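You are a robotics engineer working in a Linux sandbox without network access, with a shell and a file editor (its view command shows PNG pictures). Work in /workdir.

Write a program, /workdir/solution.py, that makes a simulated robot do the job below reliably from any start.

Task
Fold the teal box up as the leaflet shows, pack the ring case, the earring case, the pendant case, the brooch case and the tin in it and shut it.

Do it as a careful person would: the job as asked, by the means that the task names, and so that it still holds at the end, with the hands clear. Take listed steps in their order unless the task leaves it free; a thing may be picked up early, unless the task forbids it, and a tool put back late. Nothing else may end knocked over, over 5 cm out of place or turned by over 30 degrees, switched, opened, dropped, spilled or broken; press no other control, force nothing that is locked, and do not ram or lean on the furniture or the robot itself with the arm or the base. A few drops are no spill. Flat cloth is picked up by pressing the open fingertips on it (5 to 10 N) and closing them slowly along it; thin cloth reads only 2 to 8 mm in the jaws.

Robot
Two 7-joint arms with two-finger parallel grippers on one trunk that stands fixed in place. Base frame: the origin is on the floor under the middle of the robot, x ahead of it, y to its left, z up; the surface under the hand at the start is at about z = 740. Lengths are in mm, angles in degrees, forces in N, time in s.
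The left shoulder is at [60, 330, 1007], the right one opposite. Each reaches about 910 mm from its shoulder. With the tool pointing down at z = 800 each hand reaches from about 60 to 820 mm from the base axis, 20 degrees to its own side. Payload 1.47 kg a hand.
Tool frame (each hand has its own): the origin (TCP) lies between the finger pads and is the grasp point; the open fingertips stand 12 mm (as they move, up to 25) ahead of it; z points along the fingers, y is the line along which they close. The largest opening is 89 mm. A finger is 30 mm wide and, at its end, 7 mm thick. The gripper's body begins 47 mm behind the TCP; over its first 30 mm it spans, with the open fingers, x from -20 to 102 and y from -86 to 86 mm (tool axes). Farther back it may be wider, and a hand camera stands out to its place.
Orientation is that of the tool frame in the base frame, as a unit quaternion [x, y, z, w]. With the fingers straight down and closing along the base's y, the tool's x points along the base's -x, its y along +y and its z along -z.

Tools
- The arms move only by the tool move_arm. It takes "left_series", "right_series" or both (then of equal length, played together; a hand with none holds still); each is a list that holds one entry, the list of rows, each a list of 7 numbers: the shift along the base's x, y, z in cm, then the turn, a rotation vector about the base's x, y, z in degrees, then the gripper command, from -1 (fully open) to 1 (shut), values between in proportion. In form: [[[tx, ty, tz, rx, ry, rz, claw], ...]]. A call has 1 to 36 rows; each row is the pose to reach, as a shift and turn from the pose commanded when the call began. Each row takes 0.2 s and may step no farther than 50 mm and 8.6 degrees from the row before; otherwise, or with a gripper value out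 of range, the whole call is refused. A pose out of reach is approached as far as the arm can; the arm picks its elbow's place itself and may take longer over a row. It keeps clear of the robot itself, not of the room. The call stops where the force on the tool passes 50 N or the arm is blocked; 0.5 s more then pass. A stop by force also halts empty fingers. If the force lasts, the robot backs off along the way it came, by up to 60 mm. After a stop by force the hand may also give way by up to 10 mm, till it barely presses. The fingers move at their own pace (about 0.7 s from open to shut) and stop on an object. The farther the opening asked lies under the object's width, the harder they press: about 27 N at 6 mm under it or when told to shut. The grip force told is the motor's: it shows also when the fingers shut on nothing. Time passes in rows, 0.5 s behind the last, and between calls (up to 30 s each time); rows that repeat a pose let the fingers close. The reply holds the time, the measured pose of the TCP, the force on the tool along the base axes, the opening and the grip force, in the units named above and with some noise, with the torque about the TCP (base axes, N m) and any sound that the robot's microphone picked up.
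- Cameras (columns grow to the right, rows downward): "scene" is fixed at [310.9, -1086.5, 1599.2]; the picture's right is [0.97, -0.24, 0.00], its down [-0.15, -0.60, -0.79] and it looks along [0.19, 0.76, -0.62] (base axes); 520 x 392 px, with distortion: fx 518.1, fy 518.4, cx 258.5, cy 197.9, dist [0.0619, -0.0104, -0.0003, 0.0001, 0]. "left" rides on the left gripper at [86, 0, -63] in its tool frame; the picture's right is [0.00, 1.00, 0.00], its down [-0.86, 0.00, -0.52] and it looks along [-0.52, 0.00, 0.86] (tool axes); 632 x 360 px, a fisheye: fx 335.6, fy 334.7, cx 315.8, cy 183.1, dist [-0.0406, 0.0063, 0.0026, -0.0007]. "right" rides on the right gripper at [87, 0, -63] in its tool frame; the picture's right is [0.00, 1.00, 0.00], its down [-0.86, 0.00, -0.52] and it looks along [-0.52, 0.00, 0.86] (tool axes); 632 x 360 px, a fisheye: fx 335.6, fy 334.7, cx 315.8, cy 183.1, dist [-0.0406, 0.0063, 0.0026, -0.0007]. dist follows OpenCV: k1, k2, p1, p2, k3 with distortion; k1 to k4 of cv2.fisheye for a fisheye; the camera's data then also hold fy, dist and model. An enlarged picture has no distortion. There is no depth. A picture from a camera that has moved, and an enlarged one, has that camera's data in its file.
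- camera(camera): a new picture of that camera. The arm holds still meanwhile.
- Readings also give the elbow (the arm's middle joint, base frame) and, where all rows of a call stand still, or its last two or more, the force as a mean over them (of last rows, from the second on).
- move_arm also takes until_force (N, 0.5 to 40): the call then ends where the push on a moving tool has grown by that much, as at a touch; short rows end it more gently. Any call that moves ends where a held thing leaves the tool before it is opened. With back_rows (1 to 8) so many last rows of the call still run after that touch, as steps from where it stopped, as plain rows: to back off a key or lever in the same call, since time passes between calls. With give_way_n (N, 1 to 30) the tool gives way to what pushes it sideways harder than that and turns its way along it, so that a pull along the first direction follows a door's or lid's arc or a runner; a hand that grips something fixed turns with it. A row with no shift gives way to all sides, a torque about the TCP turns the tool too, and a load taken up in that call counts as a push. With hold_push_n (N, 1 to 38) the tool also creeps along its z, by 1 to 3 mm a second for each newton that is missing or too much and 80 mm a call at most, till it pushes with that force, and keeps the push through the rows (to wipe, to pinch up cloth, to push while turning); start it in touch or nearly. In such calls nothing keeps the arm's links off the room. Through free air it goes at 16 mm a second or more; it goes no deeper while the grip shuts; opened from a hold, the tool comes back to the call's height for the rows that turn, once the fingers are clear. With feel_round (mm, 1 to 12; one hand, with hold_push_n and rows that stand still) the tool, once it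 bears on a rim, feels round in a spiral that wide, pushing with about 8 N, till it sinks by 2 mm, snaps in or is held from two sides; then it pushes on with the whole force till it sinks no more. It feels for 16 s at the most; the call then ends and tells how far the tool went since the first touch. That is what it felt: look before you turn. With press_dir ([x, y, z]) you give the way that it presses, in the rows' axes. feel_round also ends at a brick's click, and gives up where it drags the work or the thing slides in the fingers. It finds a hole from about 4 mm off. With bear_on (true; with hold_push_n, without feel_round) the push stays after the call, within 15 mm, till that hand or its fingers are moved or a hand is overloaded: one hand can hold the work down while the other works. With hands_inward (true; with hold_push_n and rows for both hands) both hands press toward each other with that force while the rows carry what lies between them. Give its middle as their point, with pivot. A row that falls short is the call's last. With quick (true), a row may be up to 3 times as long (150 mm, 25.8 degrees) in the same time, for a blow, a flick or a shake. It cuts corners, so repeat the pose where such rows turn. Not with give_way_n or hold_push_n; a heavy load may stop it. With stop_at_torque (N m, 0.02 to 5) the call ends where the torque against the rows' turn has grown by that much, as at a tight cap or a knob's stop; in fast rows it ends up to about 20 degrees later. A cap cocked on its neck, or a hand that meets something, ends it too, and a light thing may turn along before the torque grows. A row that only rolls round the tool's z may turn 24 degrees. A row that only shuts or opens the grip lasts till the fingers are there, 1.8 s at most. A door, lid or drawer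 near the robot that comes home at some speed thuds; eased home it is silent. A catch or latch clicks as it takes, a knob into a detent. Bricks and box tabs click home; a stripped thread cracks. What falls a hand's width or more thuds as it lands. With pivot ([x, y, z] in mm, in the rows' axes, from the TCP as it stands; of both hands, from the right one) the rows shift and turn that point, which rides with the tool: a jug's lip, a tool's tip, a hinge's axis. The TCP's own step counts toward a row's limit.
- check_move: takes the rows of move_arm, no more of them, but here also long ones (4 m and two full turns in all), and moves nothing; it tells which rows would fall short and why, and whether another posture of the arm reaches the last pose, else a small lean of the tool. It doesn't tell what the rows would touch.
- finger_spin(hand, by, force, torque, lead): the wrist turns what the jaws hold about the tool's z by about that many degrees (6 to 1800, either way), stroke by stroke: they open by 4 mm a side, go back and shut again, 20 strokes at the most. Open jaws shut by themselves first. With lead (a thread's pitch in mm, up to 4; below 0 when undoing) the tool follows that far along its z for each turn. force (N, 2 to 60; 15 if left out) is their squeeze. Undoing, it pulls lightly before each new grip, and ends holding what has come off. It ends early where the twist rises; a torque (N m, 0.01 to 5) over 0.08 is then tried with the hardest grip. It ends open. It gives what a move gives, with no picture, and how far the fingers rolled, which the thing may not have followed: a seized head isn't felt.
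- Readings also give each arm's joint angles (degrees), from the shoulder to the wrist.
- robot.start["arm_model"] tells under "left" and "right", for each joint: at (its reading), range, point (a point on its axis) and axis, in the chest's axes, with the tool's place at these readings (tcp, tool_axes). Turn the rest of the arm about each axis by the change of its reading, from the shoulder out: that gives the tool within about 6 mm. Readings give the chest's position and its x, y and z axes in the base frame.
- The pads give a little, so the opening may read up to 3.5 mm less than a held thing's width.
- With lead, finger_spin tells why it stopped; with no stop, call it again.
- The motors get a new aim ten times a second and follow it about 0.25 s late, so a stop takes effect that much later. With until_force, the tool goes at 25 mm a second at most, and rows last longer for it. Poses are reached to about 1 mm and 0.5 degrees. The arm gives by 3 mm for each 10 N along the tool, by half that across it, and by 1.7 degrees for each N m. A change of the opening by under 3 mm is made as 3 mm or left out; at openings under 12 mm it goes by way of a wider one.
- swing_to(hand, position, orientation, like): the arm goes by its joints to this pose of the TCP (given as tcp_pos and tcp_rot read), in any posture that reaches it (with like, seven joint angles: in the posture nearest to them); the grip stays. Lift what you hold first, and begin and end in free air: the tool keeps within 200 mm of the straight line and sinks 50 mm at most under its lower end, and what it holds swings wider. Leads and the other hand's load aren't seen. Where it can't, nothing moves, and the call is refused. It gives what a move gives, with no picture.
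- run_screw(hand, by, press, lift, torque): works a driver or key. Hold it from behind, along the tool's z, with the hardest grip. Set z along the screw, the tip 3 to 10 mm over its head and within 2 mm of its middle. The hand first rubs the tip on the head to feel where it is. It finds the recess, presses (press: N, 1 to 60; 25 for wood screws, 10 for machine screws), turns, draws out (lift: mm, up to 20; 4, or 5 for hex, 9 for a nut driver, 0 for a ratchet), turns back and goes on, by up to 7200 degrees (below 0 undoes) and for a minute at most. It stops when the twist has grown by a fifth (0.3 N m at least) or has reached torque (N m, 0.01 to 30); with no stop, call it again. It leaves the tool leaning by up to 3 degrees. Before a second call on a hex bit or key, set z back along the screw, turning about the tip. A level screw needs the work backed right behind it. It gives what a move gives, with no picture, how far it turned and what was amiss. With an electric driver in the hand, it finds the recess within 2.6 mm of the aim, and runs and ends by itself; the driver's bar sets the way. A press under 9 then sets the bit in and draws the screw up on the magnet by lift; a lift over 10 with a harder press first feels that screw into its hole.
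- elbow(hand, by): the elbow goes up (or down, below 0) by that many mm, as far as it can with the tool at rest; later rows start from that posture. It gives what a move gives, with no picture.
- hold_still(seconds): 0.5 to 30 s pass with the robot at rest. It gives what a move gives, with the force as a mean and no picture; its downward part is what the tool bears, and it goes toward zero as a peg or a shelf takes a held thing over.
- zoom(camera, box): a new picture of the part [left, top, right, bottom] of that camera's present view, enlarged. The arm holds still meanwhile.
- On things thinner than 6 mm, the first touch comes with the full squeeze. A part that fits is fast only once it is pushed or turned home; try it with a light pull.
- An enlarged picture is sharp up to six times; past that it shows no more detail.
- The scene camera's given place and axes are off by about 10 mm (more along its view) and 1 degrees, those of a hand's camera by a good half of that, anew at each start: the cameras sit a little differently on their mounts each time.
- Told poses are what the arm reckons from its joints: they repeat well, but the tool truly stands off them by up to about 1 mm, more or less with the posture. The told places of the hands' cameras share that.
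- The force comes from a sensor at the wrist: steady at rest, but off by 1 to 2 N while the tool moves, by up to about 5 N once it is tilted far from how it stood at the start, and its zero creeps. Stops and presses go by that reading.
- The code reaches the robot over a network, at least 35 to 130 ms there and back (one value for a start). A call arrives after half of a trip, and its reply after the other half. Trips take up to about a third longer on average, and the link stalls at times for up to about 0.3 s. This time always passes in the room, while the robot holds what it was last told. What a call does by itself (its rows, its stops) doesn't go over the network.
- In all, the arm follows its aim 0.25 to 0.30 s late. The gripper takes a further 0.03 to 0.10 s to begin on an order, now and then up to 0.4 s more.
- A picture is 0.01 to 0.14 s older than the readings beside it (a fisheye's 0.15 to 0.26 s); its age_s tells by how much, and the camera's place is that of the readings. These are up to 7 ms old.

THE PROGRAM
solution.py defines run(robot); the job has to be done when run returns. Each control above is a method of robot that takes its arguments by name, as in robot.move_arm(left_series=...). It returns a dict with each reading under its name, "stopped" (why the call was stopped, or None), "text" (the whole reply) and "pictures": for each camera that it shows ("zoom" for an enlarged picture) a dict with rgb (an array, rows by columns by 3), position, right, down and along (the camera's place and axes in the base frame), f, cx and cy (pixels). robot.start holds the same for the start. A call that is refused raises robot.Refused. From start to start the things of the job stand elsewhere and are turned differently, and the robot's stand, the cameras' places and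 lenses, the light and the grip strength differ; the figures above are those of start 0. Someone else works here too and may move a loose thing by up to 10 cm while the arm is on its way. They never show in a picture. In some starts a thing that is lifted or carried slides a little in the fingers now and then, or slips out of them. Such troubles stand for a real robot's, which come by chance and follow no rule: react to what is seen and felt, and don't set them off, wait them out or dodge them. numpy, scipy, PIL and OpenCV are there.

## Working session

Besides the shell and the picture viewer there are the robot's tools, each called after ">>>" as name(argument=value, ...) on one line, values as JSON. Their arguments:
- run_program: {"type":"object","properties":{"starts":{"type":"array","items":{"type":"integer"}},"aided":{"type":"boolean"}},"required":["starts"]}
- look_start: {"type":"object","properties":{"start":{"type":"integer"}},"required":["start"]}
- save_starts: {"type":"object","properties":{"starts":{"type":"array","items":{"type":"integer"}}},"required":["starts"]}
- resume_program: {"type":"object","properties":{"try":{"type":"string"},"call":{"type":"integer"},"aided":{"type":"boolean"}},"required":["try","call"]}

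Start 0 reads:
time: 0.0
left_tcp_pos: [474.9, 245.6, 988.5]
left_tcp_rot: [-0.001, 1.0, 0.0, 0.001]
left_contact_force: [0.0, 0.0, 0.0]
left_moment: [0.0, 0.0, 0.0]
left_finger_gap: 88.9
left_grasp_force: 0.1
left_joint angles: [89.3, -29.8, -66.6, 122.3, -28.6, 72.7, -144.8]
left_elbow: [106.9, 457.9, 1271.8]
right_tcp_pos: [433.4, -160.5, 1039.7]
right_tcp_rot: [0.0, 1.0, -0.001, -0.001]
right_contact_force: [0.0, 0.0, 0.0]
right_moment: [0.0, 0.0, 0.0]
right_finger_gap: 88.9
right_grasp_force: 0.1
right_joint angles: [83.0, -22.1, -49.7, 118.3, -17.2, 77.2, -140.6]
right_elbow: [89.9, -413.1, 1291.0]
chest position: [0.2, -0.1, 1007.0]
chest axes: [[1.0, -0.0002, 0.0], [0.0002, 1.0, 0.0], [0.0, 0.0, 1.0]]
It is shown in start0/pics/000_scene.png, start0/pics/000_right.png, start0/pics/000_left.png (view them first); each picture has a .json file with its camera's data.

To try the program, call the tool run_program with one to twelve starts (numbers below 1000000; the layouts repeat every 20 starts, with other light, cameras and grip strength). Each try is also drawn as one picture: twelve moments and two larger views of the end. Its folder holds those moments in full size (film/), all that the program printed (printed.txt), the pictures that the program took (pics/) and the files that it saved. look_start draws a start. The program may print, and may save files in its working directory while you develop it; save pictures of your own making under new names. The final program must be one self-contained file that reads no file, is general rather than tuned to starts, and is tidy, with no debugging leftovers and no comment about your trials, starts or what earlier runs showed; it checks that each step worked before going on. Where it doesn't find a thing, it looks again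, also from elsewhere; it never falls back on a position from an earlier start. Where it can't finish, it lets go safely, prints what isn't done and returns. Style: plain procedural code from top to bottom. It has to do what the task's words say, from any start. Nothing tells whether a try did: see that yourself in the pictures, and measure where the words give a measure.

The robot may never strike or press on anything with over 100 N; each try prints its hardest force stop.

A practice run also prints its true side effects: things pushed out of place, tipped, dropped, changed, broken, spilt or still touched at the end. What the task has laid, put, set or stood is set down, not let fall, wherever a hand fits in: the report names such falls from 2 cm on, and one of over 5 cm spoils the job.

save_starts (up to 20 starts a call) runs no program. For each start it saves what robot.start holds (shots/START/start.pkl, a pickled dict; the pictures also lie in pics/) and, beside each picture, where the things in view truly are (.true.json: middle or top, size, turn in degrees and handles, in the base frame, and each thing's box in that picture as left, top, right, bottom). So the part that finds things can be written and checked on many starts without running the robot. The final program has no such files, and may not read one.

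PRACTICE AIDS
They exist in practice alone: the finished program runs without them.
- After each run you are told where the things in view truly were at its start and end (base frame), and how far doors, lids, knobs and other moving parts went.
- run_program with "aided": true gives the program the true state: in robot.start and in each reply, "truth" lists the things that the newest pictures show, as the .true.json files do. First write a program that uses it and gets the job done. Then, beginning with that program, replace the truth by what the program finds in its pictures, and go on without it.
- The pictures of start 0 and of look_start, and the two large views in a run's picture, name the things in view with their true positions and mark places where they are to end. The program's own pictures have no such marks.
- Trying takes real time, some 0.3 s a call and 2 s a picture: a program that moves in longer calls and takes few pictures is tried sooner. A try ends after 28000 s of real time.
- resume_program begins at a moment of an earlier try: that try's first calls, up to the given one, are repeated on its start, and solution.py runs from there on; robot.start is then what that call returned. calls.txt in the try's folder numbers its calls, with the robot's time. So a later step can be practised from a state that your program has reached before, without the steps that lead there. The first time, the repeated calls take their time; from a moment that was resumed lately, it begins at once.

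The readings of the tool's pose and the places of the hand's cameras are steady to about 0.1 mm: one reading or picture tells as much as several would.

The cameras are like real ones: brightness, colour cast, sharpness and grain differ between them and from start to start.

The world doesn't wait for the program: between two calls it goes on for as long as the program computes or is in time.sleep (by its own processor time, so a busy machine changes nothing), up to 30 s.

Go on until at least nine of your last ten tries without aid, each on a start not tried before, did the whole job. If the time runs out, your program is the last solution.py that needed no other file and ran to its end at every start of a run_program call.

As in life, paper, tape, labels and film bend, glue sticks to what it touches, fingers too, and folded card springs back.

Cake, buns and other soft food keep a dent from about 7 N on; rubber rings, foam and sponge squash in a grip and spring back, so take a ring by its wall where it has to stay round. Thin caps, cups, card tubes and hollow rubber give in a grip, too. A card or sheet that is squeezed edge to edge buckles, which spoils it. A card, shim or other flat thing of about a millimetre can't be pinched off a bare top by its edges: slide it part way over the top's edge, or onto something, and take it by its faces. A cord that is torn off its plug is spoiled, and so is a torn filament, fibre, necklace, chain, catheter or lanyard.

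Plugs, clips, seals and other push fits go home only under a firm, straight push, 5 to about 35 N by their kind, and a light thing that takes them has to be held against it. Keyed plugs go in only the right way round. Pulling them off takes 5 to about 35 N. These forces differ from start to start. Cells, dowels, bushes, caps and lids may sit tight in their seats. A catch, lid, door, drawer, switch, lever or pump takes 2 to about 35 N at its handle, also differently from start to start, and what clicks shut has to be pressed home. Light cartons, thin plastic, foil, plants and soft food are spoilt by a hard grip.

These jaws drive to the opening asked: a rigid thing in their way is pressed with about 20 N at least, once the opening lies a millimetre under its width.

```bash
cd /workdir; ls -laR . | head -50; for f in start0/pics/*.json; do echo $f; cat $f; echo; done; nproc; free -g; python3 -c "import cv2, scipy, numpy; print(cv2.__version__, scipy.__version__, numpy.__version__)"; pip list 2>/dev/null
```

```text
.:
total 16
drwxr-xr-x  4 agent agent 4096 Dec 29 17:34 .
drwxr-xr-x 22 root  root  4096 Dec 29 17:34 ..
drwxr-xr-x  2 agent agent 4096 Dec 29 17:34 pics
drwxr-xr-x  3 agent agent 4096 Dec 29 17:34 start0

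./pics:
total 8
drwxr-xr-x 2 agent agent 4096 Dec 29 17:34 .
drwxr-xr-x 4 agent agent 4096 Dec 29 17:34 ..

./start0:
total 12
drwxr-xr-x 3 agent agent 4096 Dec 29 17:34 .
drwxr-xr-x 4 agent agent 4096 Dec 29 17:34 ..
drwxr-xr-x 2 agent agent 4096 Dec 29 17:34 pics

./start0/pics:
total 1016
drwxr-xr-x 2 agent agent   4096 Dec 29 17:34 .
drwxr-xr-x 3 agent agent   4096 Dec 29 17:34 ..
-rw-r--r-- 1 agent agent    270 Jan  1  1970 000_left.json
-rw-r--r-- 1 agent agent 332693 Jan  1  1970 000_left.png
-rw-r--r-- 1 agent agent    272 Jan  1  1970 000_right.json
-rw-r--r-- 1 agent agent 346105 Jan  1  1970 000_right.png
-rw-r--r-- 1 agent agent    277 Jan  1  1970 000_scene.json
-rw-r--r-- 1 agent agent 333885 Jan  1  1970 000_scene.png
start0/pics/000_left.json
{"position": [388.4, 245.6, 1052.0], "right": [-0.0023, 1.0, 0.0004], "down": [0.8556, 0.0018, 0.5177], "along": [0.5177, 0.0016, -0.8556], "f": 335.6, "cx": 315.8, "cy": 183.1, "fy": 334.7, "dist": [-0.0406, 0.0063, 0.0026, -0.0007], "model": "fisheye", "age_s": 0.234}
start0/pics/000_right.json
{"position": [347.7, -160.5, 1102.3], "right": [-0.0008, 1.0, -0.0016], "down": [0.8572, 0.0016, 0.5151], "along": [0.5151, -0.001, -0.8572], "f": 335.6, "cx": 315.8, "cy": 183.1, "fy": 334.7, "dist": [-0.0406, 0.0063, 0.0026, -0.0007], "model": "fisheye", "age_s": 0.223}
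start0/pics/000_scene.json
{"position": [310.9, -1086.5, 1599.2], "right": [0.9697, -0.2443, 0.0], "down": [-0.1503, -0.5966, -0.7883], "along": [0.1925, 0.7644, -0.6153], "f": 518.1, "cx": 258.5, "cy": 197.9, "fy": 518.4, "dist": [0.0619, -0.0104, -0.0003, 0.0001, 0], "model": "radial", "age_s": 0.095}
2
               total        used        free      shared  buff/cache   available
Mem:               3           0           3           0           0           3
Swap:              0           0           0
4.12.0 1.16.1 2.3.5
```

View /workdir/start0/pics/000_scene.png

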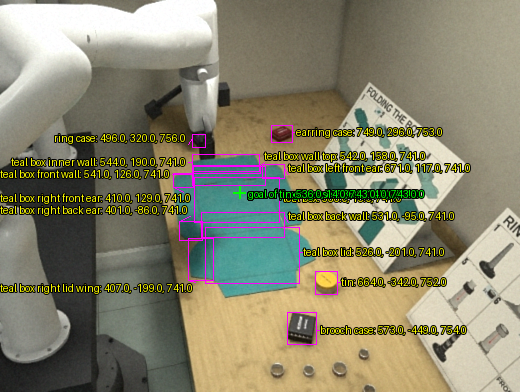

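View /workdir/start0/pics/000_right.png

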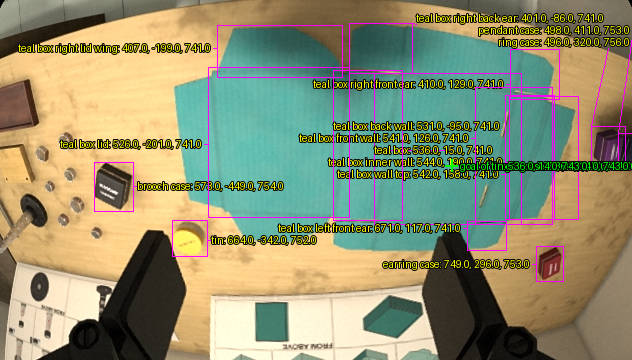

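View /workdir/start0/pics/000_left.png

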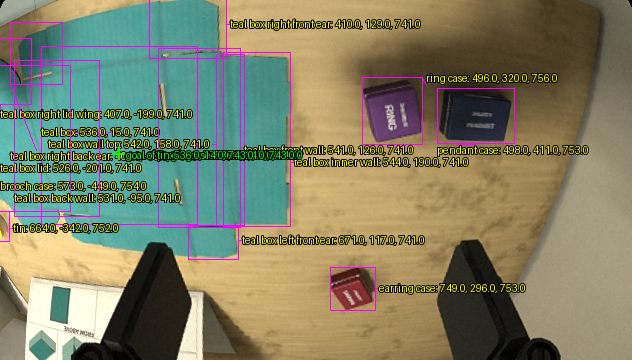

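>>> save_starts(starts=[0,1,2,3,4,5,6,7,8,9])

```text
shots/0: start.pkl, pics/000_scene.true.json, pics/000_right.true.json, pics/000_left.true.json
shots/1: start.pkl, pics/000_scene.true.json, pics/000_right.true.json, pics/000_left.true.json
shots/2: start.pkl, pics/000_scene.true.json, pics/000_right.true.json, pics/000_left.true.json
shots/3: start.pkl, pics/000_scene.true.json, pics/000_right.true.json, pics/000_left.true.json
shots/4: start.pkl, pics/000_scene.true.json, pics/000_right.true.json, pics/000_left.true.json
shots/5: start.pkl, pics/000_scene.true.json, pics/000_right.true.json, pics/000_left.true.json
shots/6: start.pkl, pics/000_scene.true.json, pics/000_right.true.json, pics/000_left.true.json
shots/7: start.pkl, pics/000_scene.true.json, pics/000_right.true.json, pics/000_left.true.json
shots/8: start.pkl, pics/000_scene.true.json, pics/000_right.true.json, pics/000_left.true.json
shots/9: start.pkl, pics/000_scene.true.json, pics/000_right.true.json, pics/000_left.true.json
```

```bash
cd /workdir; ls shots/0/pics; cat shots/0/pics/000_scene.true.json; echo; python3 -c "
import pickle
d=pickle.load(open('shots/0/start.pkl','rb'))
for k,v in d.items():
    if k=='pictures':
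        for c,p in v.items(): print(c,{a:(b if a!='rgb' else b.shape) for a,b in p.items()})
    else: print(k,v)
"
```

```text
000_left.json
000_left.png
000_left.true.json
000_right.json
000_right.png
000_right.true.json
000_scene.json
000_scene.png
000_scene.true.json
{"time_s": 0.0, "things": [{"name": "teal box", "centre": [536.0, 15.0, 741.0], "size": [203.0, 163.0, 3.0], "yaw": 177.0, "tilt": 0, "foot_top_z": [740.0, 743.0], "box": [194, 177, 279, 222]}, {"name": "ring case", "centre": [496.0, 320.0, 756.0], "size": [46.0, 46.0, 32.0], "yaw": 15.0, "tilt": 0, "foot_top_z": [740.0, 772.0], "box": [192, 134, 205, 147]}, {"name": "teal box inside", "top": [536.0, 14.0, 743.0], "size": [176.0, 126.0], "yaw": 177.0}, {"name": "earring case", "centre": [749.0, 296.0, 753.0], "size": [55.0, 42.0, 26.0], "yaw": 25.0, "tilt": 0, "foot_top_z": [740.0, 766.0], "box": [271, 125, 292, 142]}, {"name": "pendant case", "centre": [498.0, 411.0, 753.0], "size": [70.0, 46.0, 26.0], "yaw": 91.0, "tilt": 0, "foot_top_z": [740.0, 766.0]}, {"name": "brooch case", "centre": [573.0, -449.0, 754.0], "size": [50.0, 50.0, 28.0], "yaw": -118.0, "tilt": 0, "foot_top_z": [740.0, 768.0], "box": [287, 312, 316, 344]}, {"name": "tin", "centre": [664.0, -342.0, 752.0], "size": [47.0, 47.0, 24.0], "yaw": 113.0, "tilt": 0, "foot_top_z": [740.0, 764.0], "box": [315, 271, 337, 294]}, {"name": "teal box inner wall", "centre": [544.0, 190.0, 741.0], "handles": [[544.0, 211.0, 741.0]], "moves": "turns", "axis": [1.0, -0.04, 0.0], "pivot": [542.0, 162.0, 741.0], "now": -0.0, "shut_open": [90.0, 0.0], "box": [192, 154, 259, 171]}, {"name": "teal box wall top", "centre": [542.0, 158.0, 741.0], "moves": "turns", "axis": [1.0, -0.04, 0.0], "pivot": [542.0, 155.0, 741.0], "now": -0.0, "shut_open": [90.0, 0.0],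 "box": [193, 165, 260, 173]}, {"name": "teal box right front ear", "centre": [410.0, 129.0, 741.0], "handles": [[415.0, 151.0, 741.0]], "moves": "turns", "axis": [1.0, -0.04, 0.0], "pivot": [408.0, 99.0, 741.0], "now": -0.0, "shut_open": [90.0, 0.0], "box": [173, 173, 193, 187]}, {"name": "teal box front wall", "centre": [541.0, 126.0, 741.0], "moves": "turns", "axis": [1.0, -0.04, 0.0], "pivot": [539.0, 97.0, 741.0], "now": -0.0, "shut_open": [90.0, 0.0], "box": [192, 166, 265, 185]}, {"name": "teal box right lid wing", "centre": [407.0, -199.0, 741.0], "handles": [[387.0, -212.0, 741.0]], "moves": "turns", "axis": [0.04, 1.0, 0.0], "pivot": [430.0, -196.0, 741.0], "now": 0.0, "shut_open": [90.0, 0.0], "box": [188, 238, 213, 280]}, {"name": "teal box right back ear", "centre": [401.0, -86.0, 741.0], "handles": [[404.0, -109.0, 741.0]], "moves": "turns", "axis": [-1.0, 0.04, 0.0], "pivot": [401.0, -57.0, 741.0], "now": 0.0, "shut_open": [90.0, 0.0], "box": [179, 221, 202, 240]}, {"name": "teal box lid", "centre": [526.0, -201.0, 741.0], "moves": "turns", "axis": [-1.0, 0.04, 0.0], "pivot": [530.0, -124.0, 741.0], "now": 0.0, "shut_open": [90.0, 0.0], "box": [205, 227, 299, 283]}, {"name": "teal box back wall", "centre": [531.0, -95.0, 741.0], "moves": "turns", "axis": [-1.0, 0.04, 0.0], "pivot": [532.0, -66.0, 741.0], "now": -0.0, "shut_open": [90.0, 0.0], "box": [201, 212, 284, 237]}, {"name": "teal box left front ear", "centre": [671.0, 117.0, 741.0], "handles": [[661.0, 140.0, 741.0]], "moves": "turns", "axis": [1.0, -0.04, 0.0], "pivot": [670.0, 88.0, 741.0], "now": -0.0, "shut_open": [90.0, 0.0], "box": [262, 164, 284, 178]}]}
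stopped None
text time: 0.0
left_tcp_pos: [474.9, 245.6, 988.5]
left_tcp_rot: [-0.001, 1.0, 0.0, 0.001]
left_contact_force: [0.0, 0.0, 0.0]
left_moment: [0.0, 0.0, 0.0]
left_finger_gap: 88.9
left_grasp_force: 0.1
left_joint angles: [89.3, -29.8, -66.6, 122.3, -28.6, 72.7, -144.8]
left_elbow: [106.9, 457.9, 1271.8]
right_tcp_pos: [433.4, -160.5, 1039.7]
right_tcp_rot: [0.0, 1.0, -0.001, -0.001]
right_contact_force: [0.0, 0.0, 0.0]
right_moment: [0.0, 0.0, 0.0]
right_finger_gap: 88.9
right_grasp_force: 0.1
right_joint angles: [83.0, -22.1, -49.7, 118.3, -17.2, 77.2, -140.6]
right_elbow: [89.9, -413.1, 1291.0]
chest position: [0.2, -0.1, 1007.0]
chest axes: [[1.0, -0.0002, 0.0], [0.0002, 1.0, 0.0], [0.0, 0.0, 1.0]]
time 0.0
left_tcp_pos [474.9, 245.6, 988.5]
left_tcp_rot [-0.001, 1.0, 0.0, 0.001]
left_contact_force [0.0, 0.0, 0.0]
left_moment [0.0, 0.0, 0.0]
left_finger_gap 88.9
left_grasp_force 0.1
left_joint angles [89.3, -29.8, -66.6, 122.3, -28.6, 72.7, -144.8]
left_elbow [106.9, 457.9, 1271.8]
right_tcp_pos [433.4, -160.5, 1039.7]
right_tcp_rot [0.0, 1.0, -0.001, -0.001]
right_contact_force [0.0, 0.0, 0.0]
right_moment [0.0, 0.0, 0.0]
right_finger_gap 88.9
right_grasp_force 0.1
right_joint angles [83.0, -22.1, -49.7, 118.3, -17.2, 77.2, -140.6]
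right_elbow [89.9, -413.1, 1291.0]
chest position [0.2, -0.1, 1007.0]
chest axes [[1.0, -0.0002, 0.0], [0.0002, 1.0, 0.0], [0.0, 0.0, 1.0]]
scene {'position': array([  310.9, -1086.5,  1599.2]), 'right': array([ 0.9697, -0.2443,  0.    ]), 'down': array([-0.1503, -0.5966, -0.7883]), 'along': array([ 0.1925,  0.7644, -0.6153]), 'f': 518.1, 'cx': 258.5, 'cy': 197.9, 'fy': 518.4, 'dist': array([ 0.0619, -0.0104, -0.0003,  0.0001,  0.    ]), 'model': 'radial', 'age_s': 0.095, 'rgb': (392, 520, 3)}
right {'position': array([ 347.7, -160.5, 1102.3]), 'right': array([-8.0e-04,  1.0e+00, -1.6e-03]), 'down': array([0.8572, 0.0016, 0.5151]), 'along': array([ 0.5151, -0.001 , -0.8572]), 'f': 335.6, 'cx': 315.8, 'cy': 183.1, 'fy': 334.7, 'dist': array([-0.0406,  0.0063,  0.0026, -0.0007]), 'model': 'fisheye', 'age_s': 0.223, 'rgb': (360, 632, 3)}
left {'position': array([ 388.4,  245.6, 1052. ]), 'right': array([-2.3e-03,  1.0e+00,  4.0e-04]), 'down': array([0.8556, 0.0018, 0.5177]), 'along': array([ 0.5177,  0.0016, -0.8556]), 'f': 335.6, 'cx': 315.8, 'cy': 183.1, 'fy': 334.7, 'dist': array([-0.0406,  0.0063,  0.0026, -0.0007]), 'model': 'fisheye', 'age_s': 0.234, 'rgb': (360, 632, 3)}
arm_model {'left': {'at': [89.3, -29.82, -66.55, 122.29, -28.61, 72.69, -144.84], 'range': [[-175.0, 175.0], [-116.0, 118.0], [-175.0, 175.0], [-3.0, 181.0], [-175.0, 175.0], [-95.0, 178.0], [-175.0, 175.0]], 'point': [[60.0, 330.0, 0.0], [60.0, 330.0, 0.0], [58.2, 475.7, 254.2], [106.6, 458.2, 264.6], [412.3, 289.2, 228.2], [412.3, 289.2, 228.2], [474.7, 245.6, 131.3]], 'axis': [[0.0, 0.0, -1.0], [0.9999, 0.0122, 0.0], [0.0061, -0.4973, -0.8676], [0.3882, 0.8007, -0.4562], [-0.7823, 0.548, 0.2961], [0.5741, 0.8188, 0.0013], [-0.0019, -0.0002, 1.0]], 'slides': [False, False, False, False, False, False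, False], 'tcp': [475.0, 245.6, -18.5], 'tool_axes': [[-1.0, -0.0023, -0.0019], [-0.0023, 1.0, 0.0002], [0.0019, 0.0002, -1.0]]}, 'right': {'at': [82.99, -22.14, -49.68, 118.28, -17.2, 77.18, -140.57], 'range': [[-175.0, 175.0], [-116.0, 118.0], [-175.0, 175.0], [-3.0, 181.0], [-175.0, 175.0], [-95.0, 178.0], [-175.0, 175.0]], 'point': [[60.0, -330.0, 0.0], [60.0, -330.0, 0.0], [46.5, -439.6, 271.4], [90.1, -413.2, 284.2], [375.2, -208.3, 279.6], [375.2, -208.3, 279.6], [433.8, -160.2, 182.5]], 'axis': [[0.0, 0.0, 1.0], [-0.9925, 0.122, 0.0], [-0.046, -0.374, 0.9263], [-0.5561, 0.7799, 0.2873], [0.7526, 0.6192, -0.2241], [-0.6355, 0.7721, -0.0009], [-0.0012, -0.0021, -1.0]], 'slides': [False, False, False, False, False, False, False], 'tcp': [433.6, -160.5, 32.7], 'tool_axes': [[-1.0, -0.0005, 0.0012], [-0.0005, 1.0, -0.0021], [-0.0012, -0.0021, -1.0]]}}
```

```bash
cd /workdir; mkdir -p v; python3 -c "
import pickle,cv2,numpy as np
for c in ['scene','right','left']:
    ims=[]
    for s in range(10):
        d=pickle.load(open(f'shots/{s}/start.pkl','rb'))
        ims.append(d['pictures'][c]['rgb'][:,:,::-1])
    ims+= [ims[0]*0]*2
    cv2.imwrite(f'v/all_{c}.png',np.vstack([np.hstack(ims[i*3:i*3+3]) for i in range(4)]))
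"
python3 - <<E
import json
for s in range(10):
    T={}
    for c in ['scene','right','left']:
        for t in json.load(open(f'/workdir/shots/{s}/pics/000_{c}.true.json'))['things']: T[t['name']]=t
    print('---',s)
    for n,t in T.items():
        if s==0 or 'moves' not in t: print(n,{k:v for k,v in t.items() if k not in('name','box','tilt')})
E
```

```text
--- 0
teal box {'centre': [536.0, 15.0, 741.0], 'size': [203.0, 163.0, 3.0], 'yaw': 177.0, 'foot_top_z': [740.0, 743.0]}
ring case {'centre': [496.0, 320.0, 756.0], 'size': [46.0, 46.0, 32.0], 'yaw': 15.0, 'foot_top_z': [740.0, 772.0]}
teal box inside {'top': [536.0, 14.0, 743.0], 'size': [176.0, 126.0], 'yaw': 177.0}
earring case {'centre': [749.0, 296.0, 753.0], 'size': [55.0, 42.0, 26.0], 'yaw': 25.0, 'foot_top_z': [740.0, 766.0]}
pendant case {'centre': [498.0, 411.0, 753.0], 'size': [70.0, 46.0, 26.0], 'yaw': 91.0, 'foot_top_z': [740.0, 766.0]}
brooch case {'centre': [573.0, -449.0, 754.0], 'size': [50.0, 50.0, 28.0], 'yaw': -118.0, 'foot_top_z': [740.0, 768.0]}
tin {'centre': [664.0, -342.0, 752.0], 'size': [47.0, 47.0, 24.0], 'yaw': 113.0, 'foot_top_z': [740.0, 764.0]}
teal box inner wall {'centre': [544.0, 190.0, 741.0], 'handles': [[544.0, 211.0, 741.0]], 'moves': 'turns', 'axis': [1.0, -0.04, 0.0], 'pivot': [542.0, 162.0, 741.0], 'now': -0.0, 'shut_open': [90.0, 0.0]}
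teal box wall top {'centre': [542.0, 158.0, 741.0], 'moves': 'turns', 'axis': [1.0, -0.04, 0.0], 'pivot': [542.0, 155.0, 741.0], 'now': -0.0, 'shut_open': [90.0, 0.0]}
teal box right front ear {'centre': [410.0, 129.0, 741.0], 'handles': [[415.0, 151.0, 741.0]], 'moves': 'turns', 'axis': [1.0, -0.04, 0.0], 'pivot': [408.0, 99.0, 741.0], 'now': -0.0, 'shut_open': [90.0, 0.0]}
teal box front wall {'centre': [541.0, 126.0, 741.0], 'moves': 'turns', 'axis': [1.0, -0.04, 0.0], 'pivot': [539.0, 97.0, 741.0], 'now': -0.0, 'shut_open': [90.0, 0.0]}
teal box right lid wing {'centre': [407.0, -199.0, 741.0], 'handles': [[387.0, -212.0, 741.0]], 'moves': 'turns', 'axis': [0.04, 1.0, 0.0], 'pivot': [430.0, -196.0, 741.0], 'now': 0.0, 'shut_open': [90.0, 0.0]}
teal box right back ear {'centre': [401.0, -86.0, 741.0], 'handles': [[404.0, -109.0, 741.0]], 'moves': 'turns', 'axis': [-1.0, 0.04, 0.0], 'pivot': [401.0, -57.0, 741.0], 'now': 0.0, 'shut_open': [90.0, 0.0]}
teal box lid {'centre': [526.0, -201.0, 741.0], 'moves': 'turns', 'axis': [-1.0, 0.04, 0.0], 'pivot': [530.0, -124.0, 741.0], 'now': 0.0, 'shut_open': [90.0, 0.0]}
teal box back wall {'centre': [531.0, -95.0, 741.0], 'moves': 'turns', 'axis': [-1.0, 0.04, 0.0], 'pivot': [532.0, -66.0, 741.0], 'now': -0.0, 'shut_open': [90.0, 0.0]}
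teal box left front ear {'centre': [671.0, 117.0, 741.0], 'handles': [[661.0, 140.0, 741.0]], 'moves': 'turns', 'axis': [1.0, -0.04, 0.0], 'pivot': [670.0, 88.0, 741.0], 'now': -0.0, 'shut_open': [90.0, 0.0]}
--- 1
teal box {'centre': [453.0, 142.0, 741.0], 'size': [203.0, 163.0, 3.0], 'yaw': 144.0, 'foot_top_z': [740.0, 743.0]}
ring case {'centre': [555.0, 439.0, 756.0], 'size': [46.0, 46.0, 32.0], 'yaw': -121.0, 'foot_top_z': [740.0, 772.0]}
teal box inside {'top': [452.0, 141.0, 743.0], 'size': [176.0, 126.0], 'yaw': 144.0}
earring case {'centre': [405.0, 417.0, 753.0], 'size': [55.0, 42.0, 26.0], 'yaw': -133.0, 'foot_top_z': [740.0, 766.0]}
pendant case {'centre': [384.0, 560.0, 753.0], 'size': [70.0, 46.0, 26.0], 'yaw': 70.0, 'foot_top_z': [740.0, 766.0]}
brooch case {'centre': [514.0, -178.0, 754.0], 'size': [50.0, 50.0, 28.0], 'yaw': 130.0, 'foot_top_z': [740.0, 768.0]}
tin {'centre': [336.0, -277.0, 752.0], 'size': [47.0, 47.0, 24.0], 'yaw': 109.0, 'foot_top_z': [740.0, 764.0]}
leaflet {'centre': [767.0, 0.0, 873.0], 'size': [420.0, 193.0, 265.0], 'yaw': -105.0, 'foot_top_z': [740.0, 1005.0]}
--- 2
teal box {'centre': [588.0, -73.0, 741.0], 'size': [203.0, 163.0, 3.0], 'yaw': 157.0, 'foot_top_z': [740.0, 743.0]}
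ring case {'centre': [519.0, 265.0, 756.0], 'size': [46.0, 46.0, 32.0], 'yaw': 149.0, 'foot_top_z': [740.0, 772.0]}
teal box inside {'top': [587.0, -75.0, 743.0], 'size': [176.0, 126.0], 'yaw': 157.0}
earring case {'centre': [456.0, 370.0, 753.0], 'size': [55.0, 42.0, 26.0], 'yaw': -144.0, 'foot_top_z': [740.0, 766.0]}
pendant case {'centre': [700.0, 304.0, 753.0], 'size': [70.0, 46.0, 26.0], 'yaw': -63.0, 'foot_top_z': [740.0, 766.0]}
brooch case {'centre': [563.0, -498.0, 754.0], 'size': [50.0, 50.0, 28.0], 'yaw': -24.0, 'foot_top_z': [740.0, 768.0]}
tin {'centre': [672.0, -435.0, 752.0], 'size': [47.0, 47.0, 24.0], 'yaw': -118.0, 'foot_top_z': [740.0, 764.0]}
--- 3
teal box {'centre': [400.0, 26.0, 741.0], 'size': [203.0, 163.0, 3.0], 'yaw': 165.0, 'foot_top_z': [740.0, 743.0]}
ring case {'centre': [444.0, 294.0, 756.0], 'size': [46.0, 46.0, 32.0], 'yaw': -102.0, 'foot_top_z': [740.0, 772.0]}
teal box inside {'top': [400.0, 24.0, 743.0], 'size': [176.0, 126.0], 'yaw': 165.0}
earring case {'centre': [288.0, 250.0, 753.0], 'size': [55.0, 42.0, 26.0], 'yaw': -154.0, 'foot_top_z': [740.0, 766.0]}
pendant case {'centre': [439.0, 450.0, 753.0], 'size': [70.0, 46.0, 26.0], 'yaw': 26.0, 'foot_top_z': [740.0, 766.0]}
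brooch case {'centre': [353.0, -396.0, 754.0], 'size': [50.0, 50.0, 28.0], 'yaw': -38.0, 'foot_top_z': [740.0, 768.0]}
tin {'centre': [625.0, -221.0, 752.0], 'size': [47.0, 47.0, 24.0], 'yaw': -44.0, 'foot_top_z': [740.0, 764.0]}
--- 4
teal box {'centre': [460.0, -3.0, 741.0], 'size': [203.0, 163.0, 3.0], 'yaw': 177.0, 'foot_top_z': [740.0, 743.0]}
ring case {'centre': [637.0, 226.0, 756.0], 'size': [46.0, 46.0, 32.0], 'yaw': -110.0, 'foot_top_z': [740.0, 772.0]}
teal box inside {'top': [460.0, -5.0, 743.0], 'size': [176.0, 126.0], 'yaw': 177.0}
earring case {'centre': [371.0, 267.0, 753.0], 'size': [55.0, 42.0, 26.0], 'yaw': 66.0, 'foot_top_z': [740.0, 766.0]}
pendant case {'centre': [543.0, 330.0, 753.0], 'size': [70.0, 46.0, 26.0], 'yaw': 66.0, 'foot_top_z': [740.0, 766.0]}
brooch case {'centre': [317.0, -428.0, 754.0], 'size': [50.0, 50.0, 28.0], 'yaw': -131.0, 'foot_top_z': [740.0, 768.0]}
tin {'centre': [581.0, -401.0, 752.0], 'size': [47.0, 47.0, 24.0], 'yaw': -26.0, 'foot_top_z': [740.0, 764.0]}
filigree ring {'centre': [573.0, -530.0, 745.0], 'size': [20.0, 19.0, 11.0], 'yaw': -95.0, 'foot_top_z': [740.0, 751.0]}
leaflet {'centre': [756.0, -72.0, 873.0], 'size': [420.0, 193.0, 265.0], 'yaw': -86.0, 'foot_top_z': [740.0, 1005.0]}
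--- 5
teal box {'centre': [530.0, -30.0, 741.0], 'size': [203.0, 163.0, 3.0], 'yaw': 164.0, 'foot_top_z': [740.0, 743.0]}
ring case {'centre': [580.0, 345.0, 756.0], 'size': [46.0, 46.0, 32.0], 'yaw': -146.0, 'foot_top_z': [740.0, 772.0]}
teal box inside {'top': [529.0, -32.0, 743.0], 'size': [176.0, 126.0], 'yaw': 164.0}
earring case {'centre': [472.0, 257.0, 753.0], 'size': [55.0, 42.0, 26.0], 'yaw': -38.0, 'foot_top_z': [740.0, 766.0]}
pendant case {'centre': [761.0, 92.0, 753.0], 'size': [70.0, 46.0, 26.0], 'yaw': 39.0, 'foot_top_z': [740.0, 766.0]}
brooch case {'centre': [650.0, -489.0, 754.0], 'size': [50.0, 50.0, 28.0], 'yaw': 76.0, 'foot_top_z': [740.0, 768.0]}
tin {'centre': [493.0, -461.0, 752.0], 'size': [47.0, 47.0, 24.0], 'yaw': 140.0, 'foot_top_z': [740.0, 764.0]}
--- 6
teal box {'centre': [469.0, 32.0, 741.0], 'size': [203.0, 163.0, 3.0], 'yaw': -170.0, 'foot_top_z': [740.0, 743.0]}
ring case {'centre': [411.0, 324.0, 756.0], 'size': [46.0, 46.0, 32.0], 'yaw': 31.0, 'foot_top_z': [740.0, 772.0]}
teal box inside {'top': [469.0, 30.0, 743.0], 'size': [176.0, 126.0], 'yaw': -170.0}
earring case {'centre': [678.0, 279.0, 753.0], 'size': [55.0, 42.0, 26.0], 'yaw': -80.0, 'foot_top_z': [740.0, 766.0]}
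pendant case {'centre': [483.0, 422.0, 753.0], 'size': [70.0, 46.0, 26.0], 'yaw': 101.0, 'foot_top_z': [740.0, 766.0]}
brooch case {'centre': [647.0, -339.0, 754.0], 'size': [50.0, 50.0, 28.0], 'yaw': -13.0, 'foot_top_z': [740.0, 768.0]}
tin {'centre': [653.0, -247.0, 752.0], 'size': [47.0, 47.0, 24.0], 'yaw': -63.0, 'foot_top_z': [740.0, 764.0]}
rough signet {'centre': [467.0, -595.0, 745.0], 'size': [24.0, 23.0, 11.0], 'yaw': 64.0, 'foot_top_z': [740.0, 751.0]}
filigree ring {'centre': [600.0, -605.0, 745.0], 'size': [23.0, 22.0, 11.0], 'yaw': 131.0, 'foot_top_z': [740.0, 751.0]}
plain band {'centre': [507.0, -540.0, 745.0], 'size': [21.0, 20.0, 10.0], 'yaw': -162.0, 'foot_top_z': [740.0, 750.0]}
file tray {'centre': [380.0, -710.0, 747.0], 'size': [254.0, 74.0, 14.0], 'yaw': -90.0, 'foot_top_z': [740.0, 754.0]}
--- 7
teal box {'centre': [437.0, 48.0, 741.0], 'size': [203.0, 163.0, 3.0], 'yaw': -167.0, 'foot_top_z': [740.0, 743.0]}
ring case {'centre': [443.0, 479.0, 756.0], 'size': [46.0, 46.0, 32.0], 'yaw': -6.0, 'foot_top_z': [740.0, 772.0]}
teal box inside {'top': [437.0, 46.0, 743.0], 'size': [176.0, 126.0], 'yaw': -167.0}
earring case {'centre': [617.0, 229.0, 753.0], 'size': [55.0, 42.0, 26.0], 'yaw': -26.0, 'foot_top_z': [740.0, 766.0]}
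pendant case {'centre': [685.0, 365.0, 753.0], 'size': [70.0, 46.0, 26.0], 'yaw': 107.0, 'foot_top_z': [740.0, 766.0]}
brooch case {'centre': [419.0, -348.0, 754.0], 'size': [50.0, 50.0, 28.0], 'yaw': 108.0, 'foot_top_z': [740.0, 768.0]}
tin {'centre': [552.0, -414.0, 752.0], 'size': [47.0, 47.0, 24.0], 'yaw': 148.0, 'foot_top_z': [740.0, 764.0]}
--- 8
teal box {'centre': [459.0, 77.0, 741.0], 'size': [203.0, 163.0, 3.0], 'yaw': 149.0, 'foot_top_z': [740.0, 743.0]}
ring case {'centre': [541.0, 325.0, 756.0], 'size': [46.0, 46.0, 32.0], 'yaw': 97.0, 'foot_top_z': [740.0, 772.0]}
teal box inside {'top': [458.0, 76.0, 743.0], 'size': [176.0, 126.0], 'yaw': 149.0}
earring case {'centre': [349.0, 383.0, 753.0], 'size': [55.0, 42.0, 26.0], 'yaw': 30.0, 'foot_top_z': [740.0, 766.0]}
pendant case {'centre': [709.0, 295.0, 753.0], 'size': [70.0, 46.0, 26.0], 'yaw': -10.0, 'foot_top_z': [740.0, 766.0]}
brooch case {'centre': [451.0, -358.0, 754.0], 'size': [50.0, 50.0, 28.0], 'yaw': 22.0, 'foot_top_z': [740.0, 768.0]}
tin {'centre': [561.0, -358.0, 752.0], 'size': [47.0, 47.0, 24.0], 'yaw': -71.0, 'foot_top_z': [740.0, 764.0]}
--- 9
teal box {'centre': [440.0, 136.0, 741.0], 'size': [203.0, 163.0, 3.0], 'yaw': -177.0, 'foot_top_z': [740.0, 743.0]}
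ring case {'centre': [339.0, 507.0, 756.0], 'size': [46.0, 46.0, 32.0], 'yaw': -158.0, 'foot_top_z': [740.0, 772.0]}
teal box inside {'top': [441.0, 134.0, 743.0], 'size': [176.0, 126.0], 'yaw': -177.0}
earring case {'centre': [260.0, 360.0, 753.0], 'size': [55.0, 42.0, 26.0], 'yaw': -21.0, 'foot_top_z': [740.0, 766.0]}
pendant case {'centre': [582.0, 417.0, 753.0], 'size': [70.0, 46.0, 26.0], 'yaw': -13.0, 'foot_top_z': [740.0, 766.0]}
brooch case {'centre': [378.0, -307.0, 754.0], 'size': [50.0, 50.0, 28.0], 'yaw': 80.0, 'foot_top_z': [740.0, 768.0]}
tin {'centre': [503.0, -321.0, 752.0], 'size': [47.0, 47.0, 24.0], 'yaw': 11.0, 'foot_top_z': [740.0, 764.0]}
```

View /workdir/v/all_scene.png

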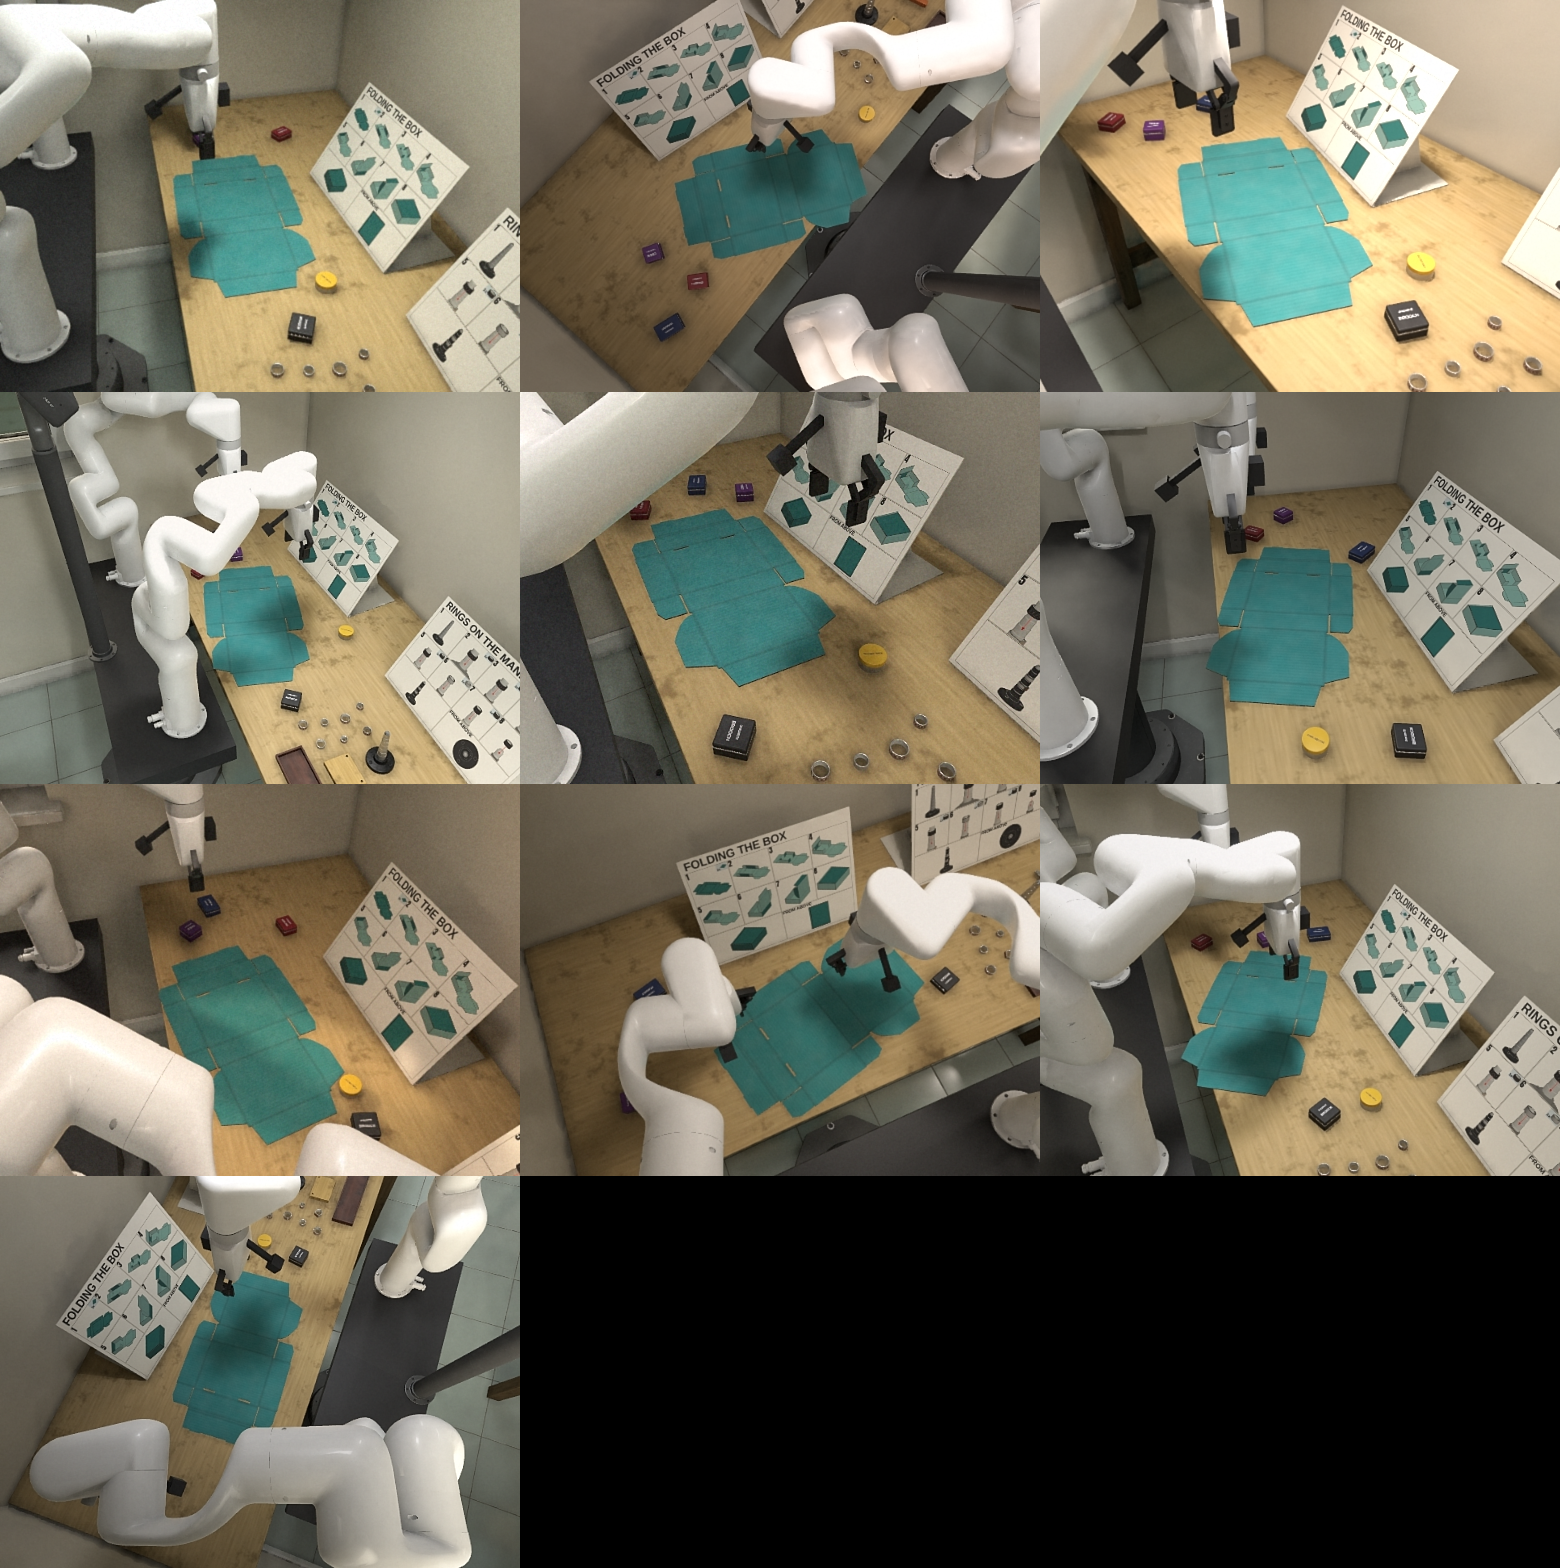

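View /workdir/v/all_right.png

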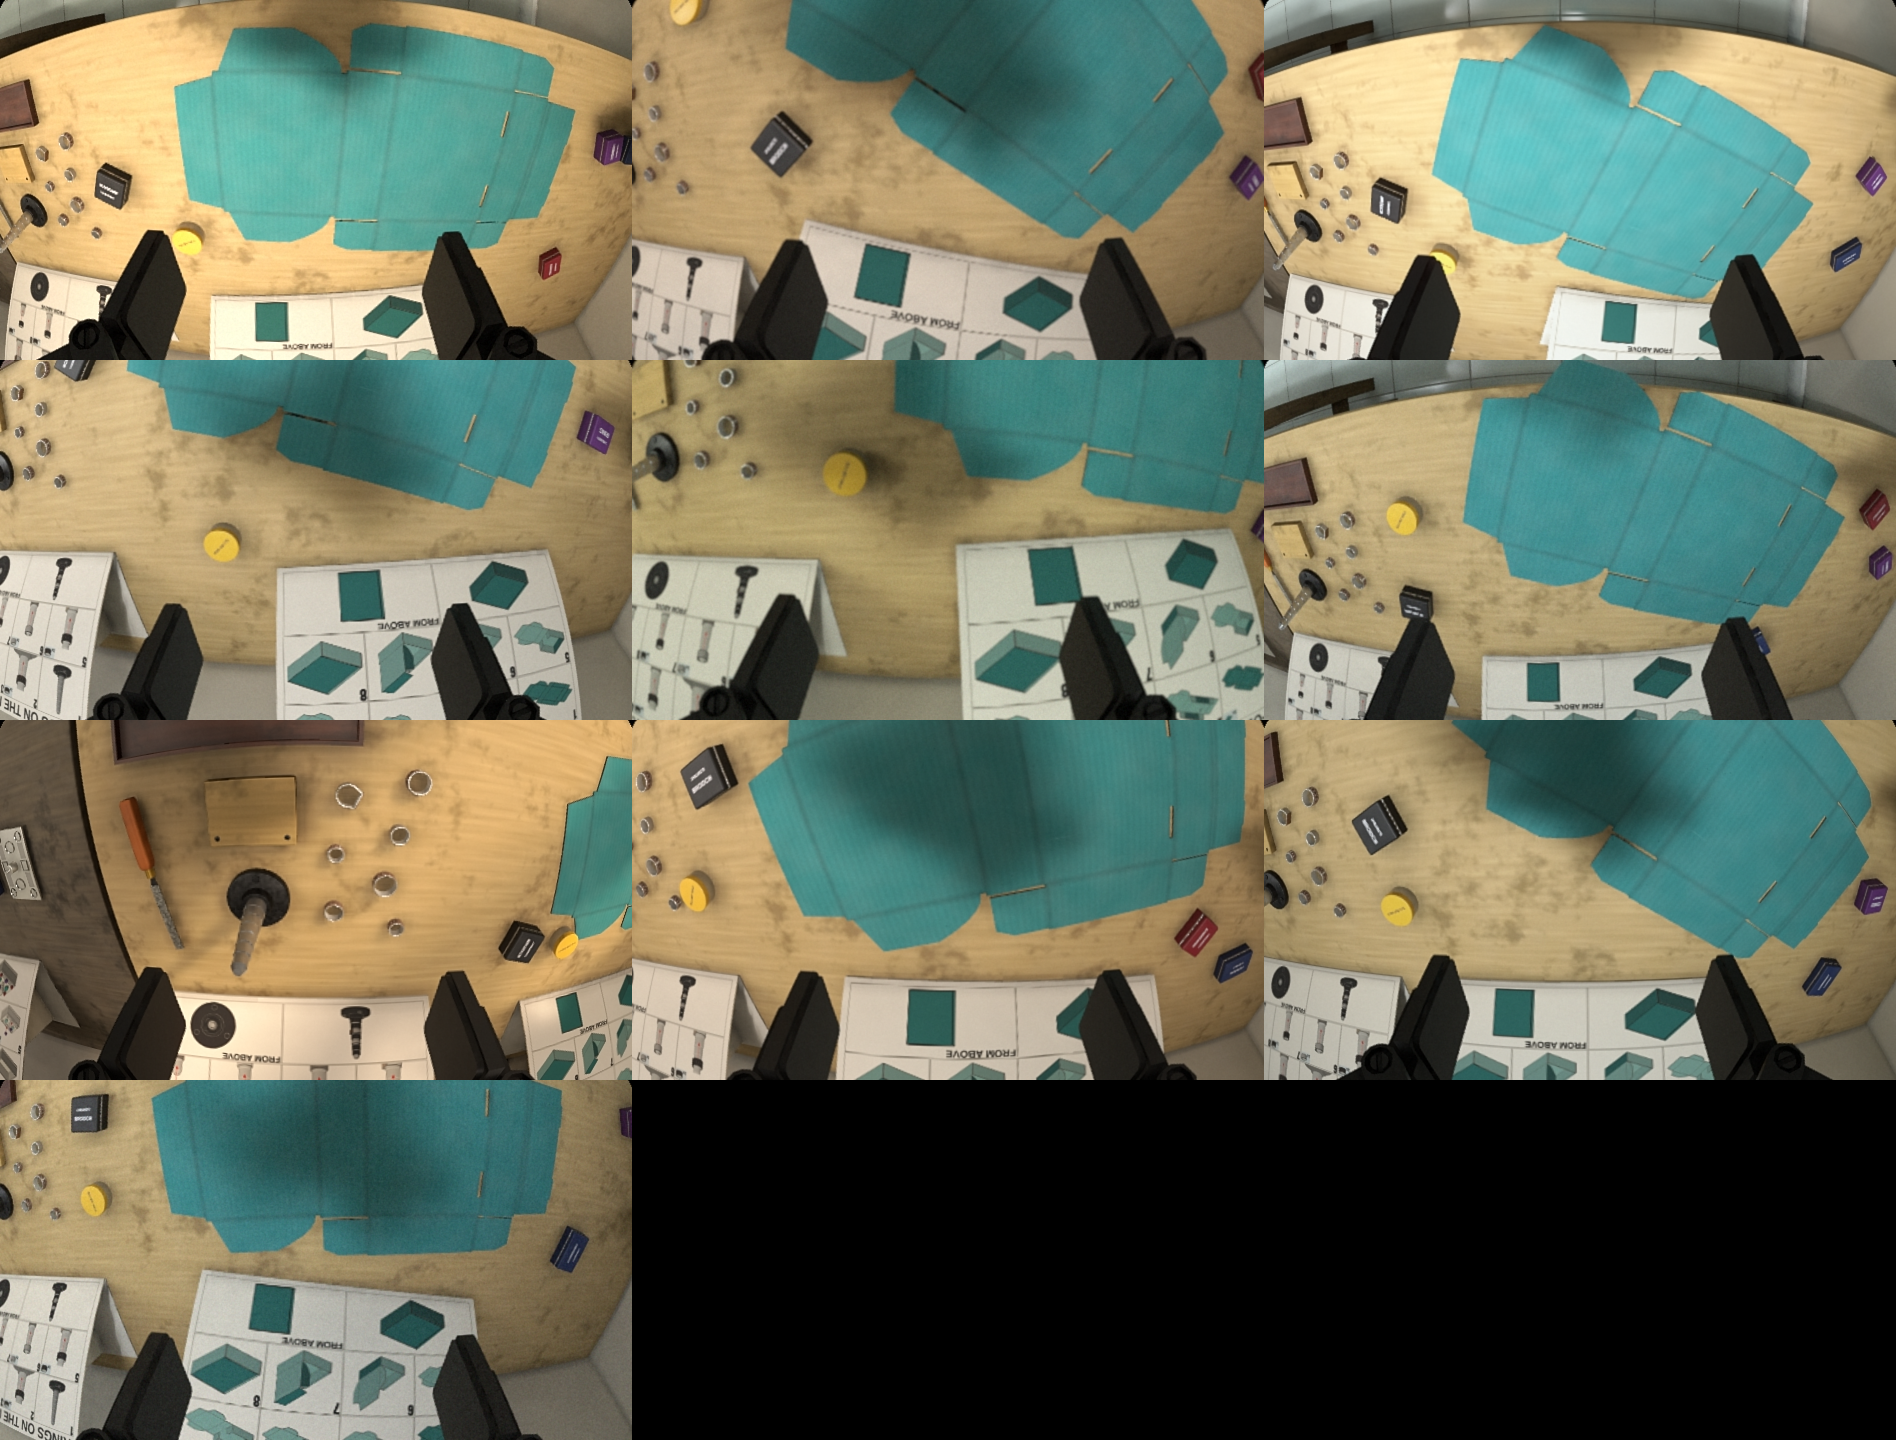

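```bash
cd /workdir; cat > solution.py <<'E'
import numpy as np, cv2, pickle
def run(robot):
    r=robot.zoom(camera='scene',box=[150,15,345,190])
    cv2.imwrite('leaf0.png',r['pictures']['zoom']['rgb'][:,:,::-1])
    for i,b in enumerate([[155,70,245,140],[235,40,335,115],[165,105,265,175],[245,70,340,150]]):
        r=robot.zoom(camera='scene',box=b)
        cv2.imwrite(f'leaf{i+1}.png',r['pictures']['zoom']['rgb'][:,:,::-1])
    print(r['text'])
    print({k:v for k,v in r['pictures']['zoom'].items() if k!='rgb'})
    print(r.get('truth'))
    print([a for a in dir(robot) if not a.startswith('_')])
E
```

```text
(no output)
```

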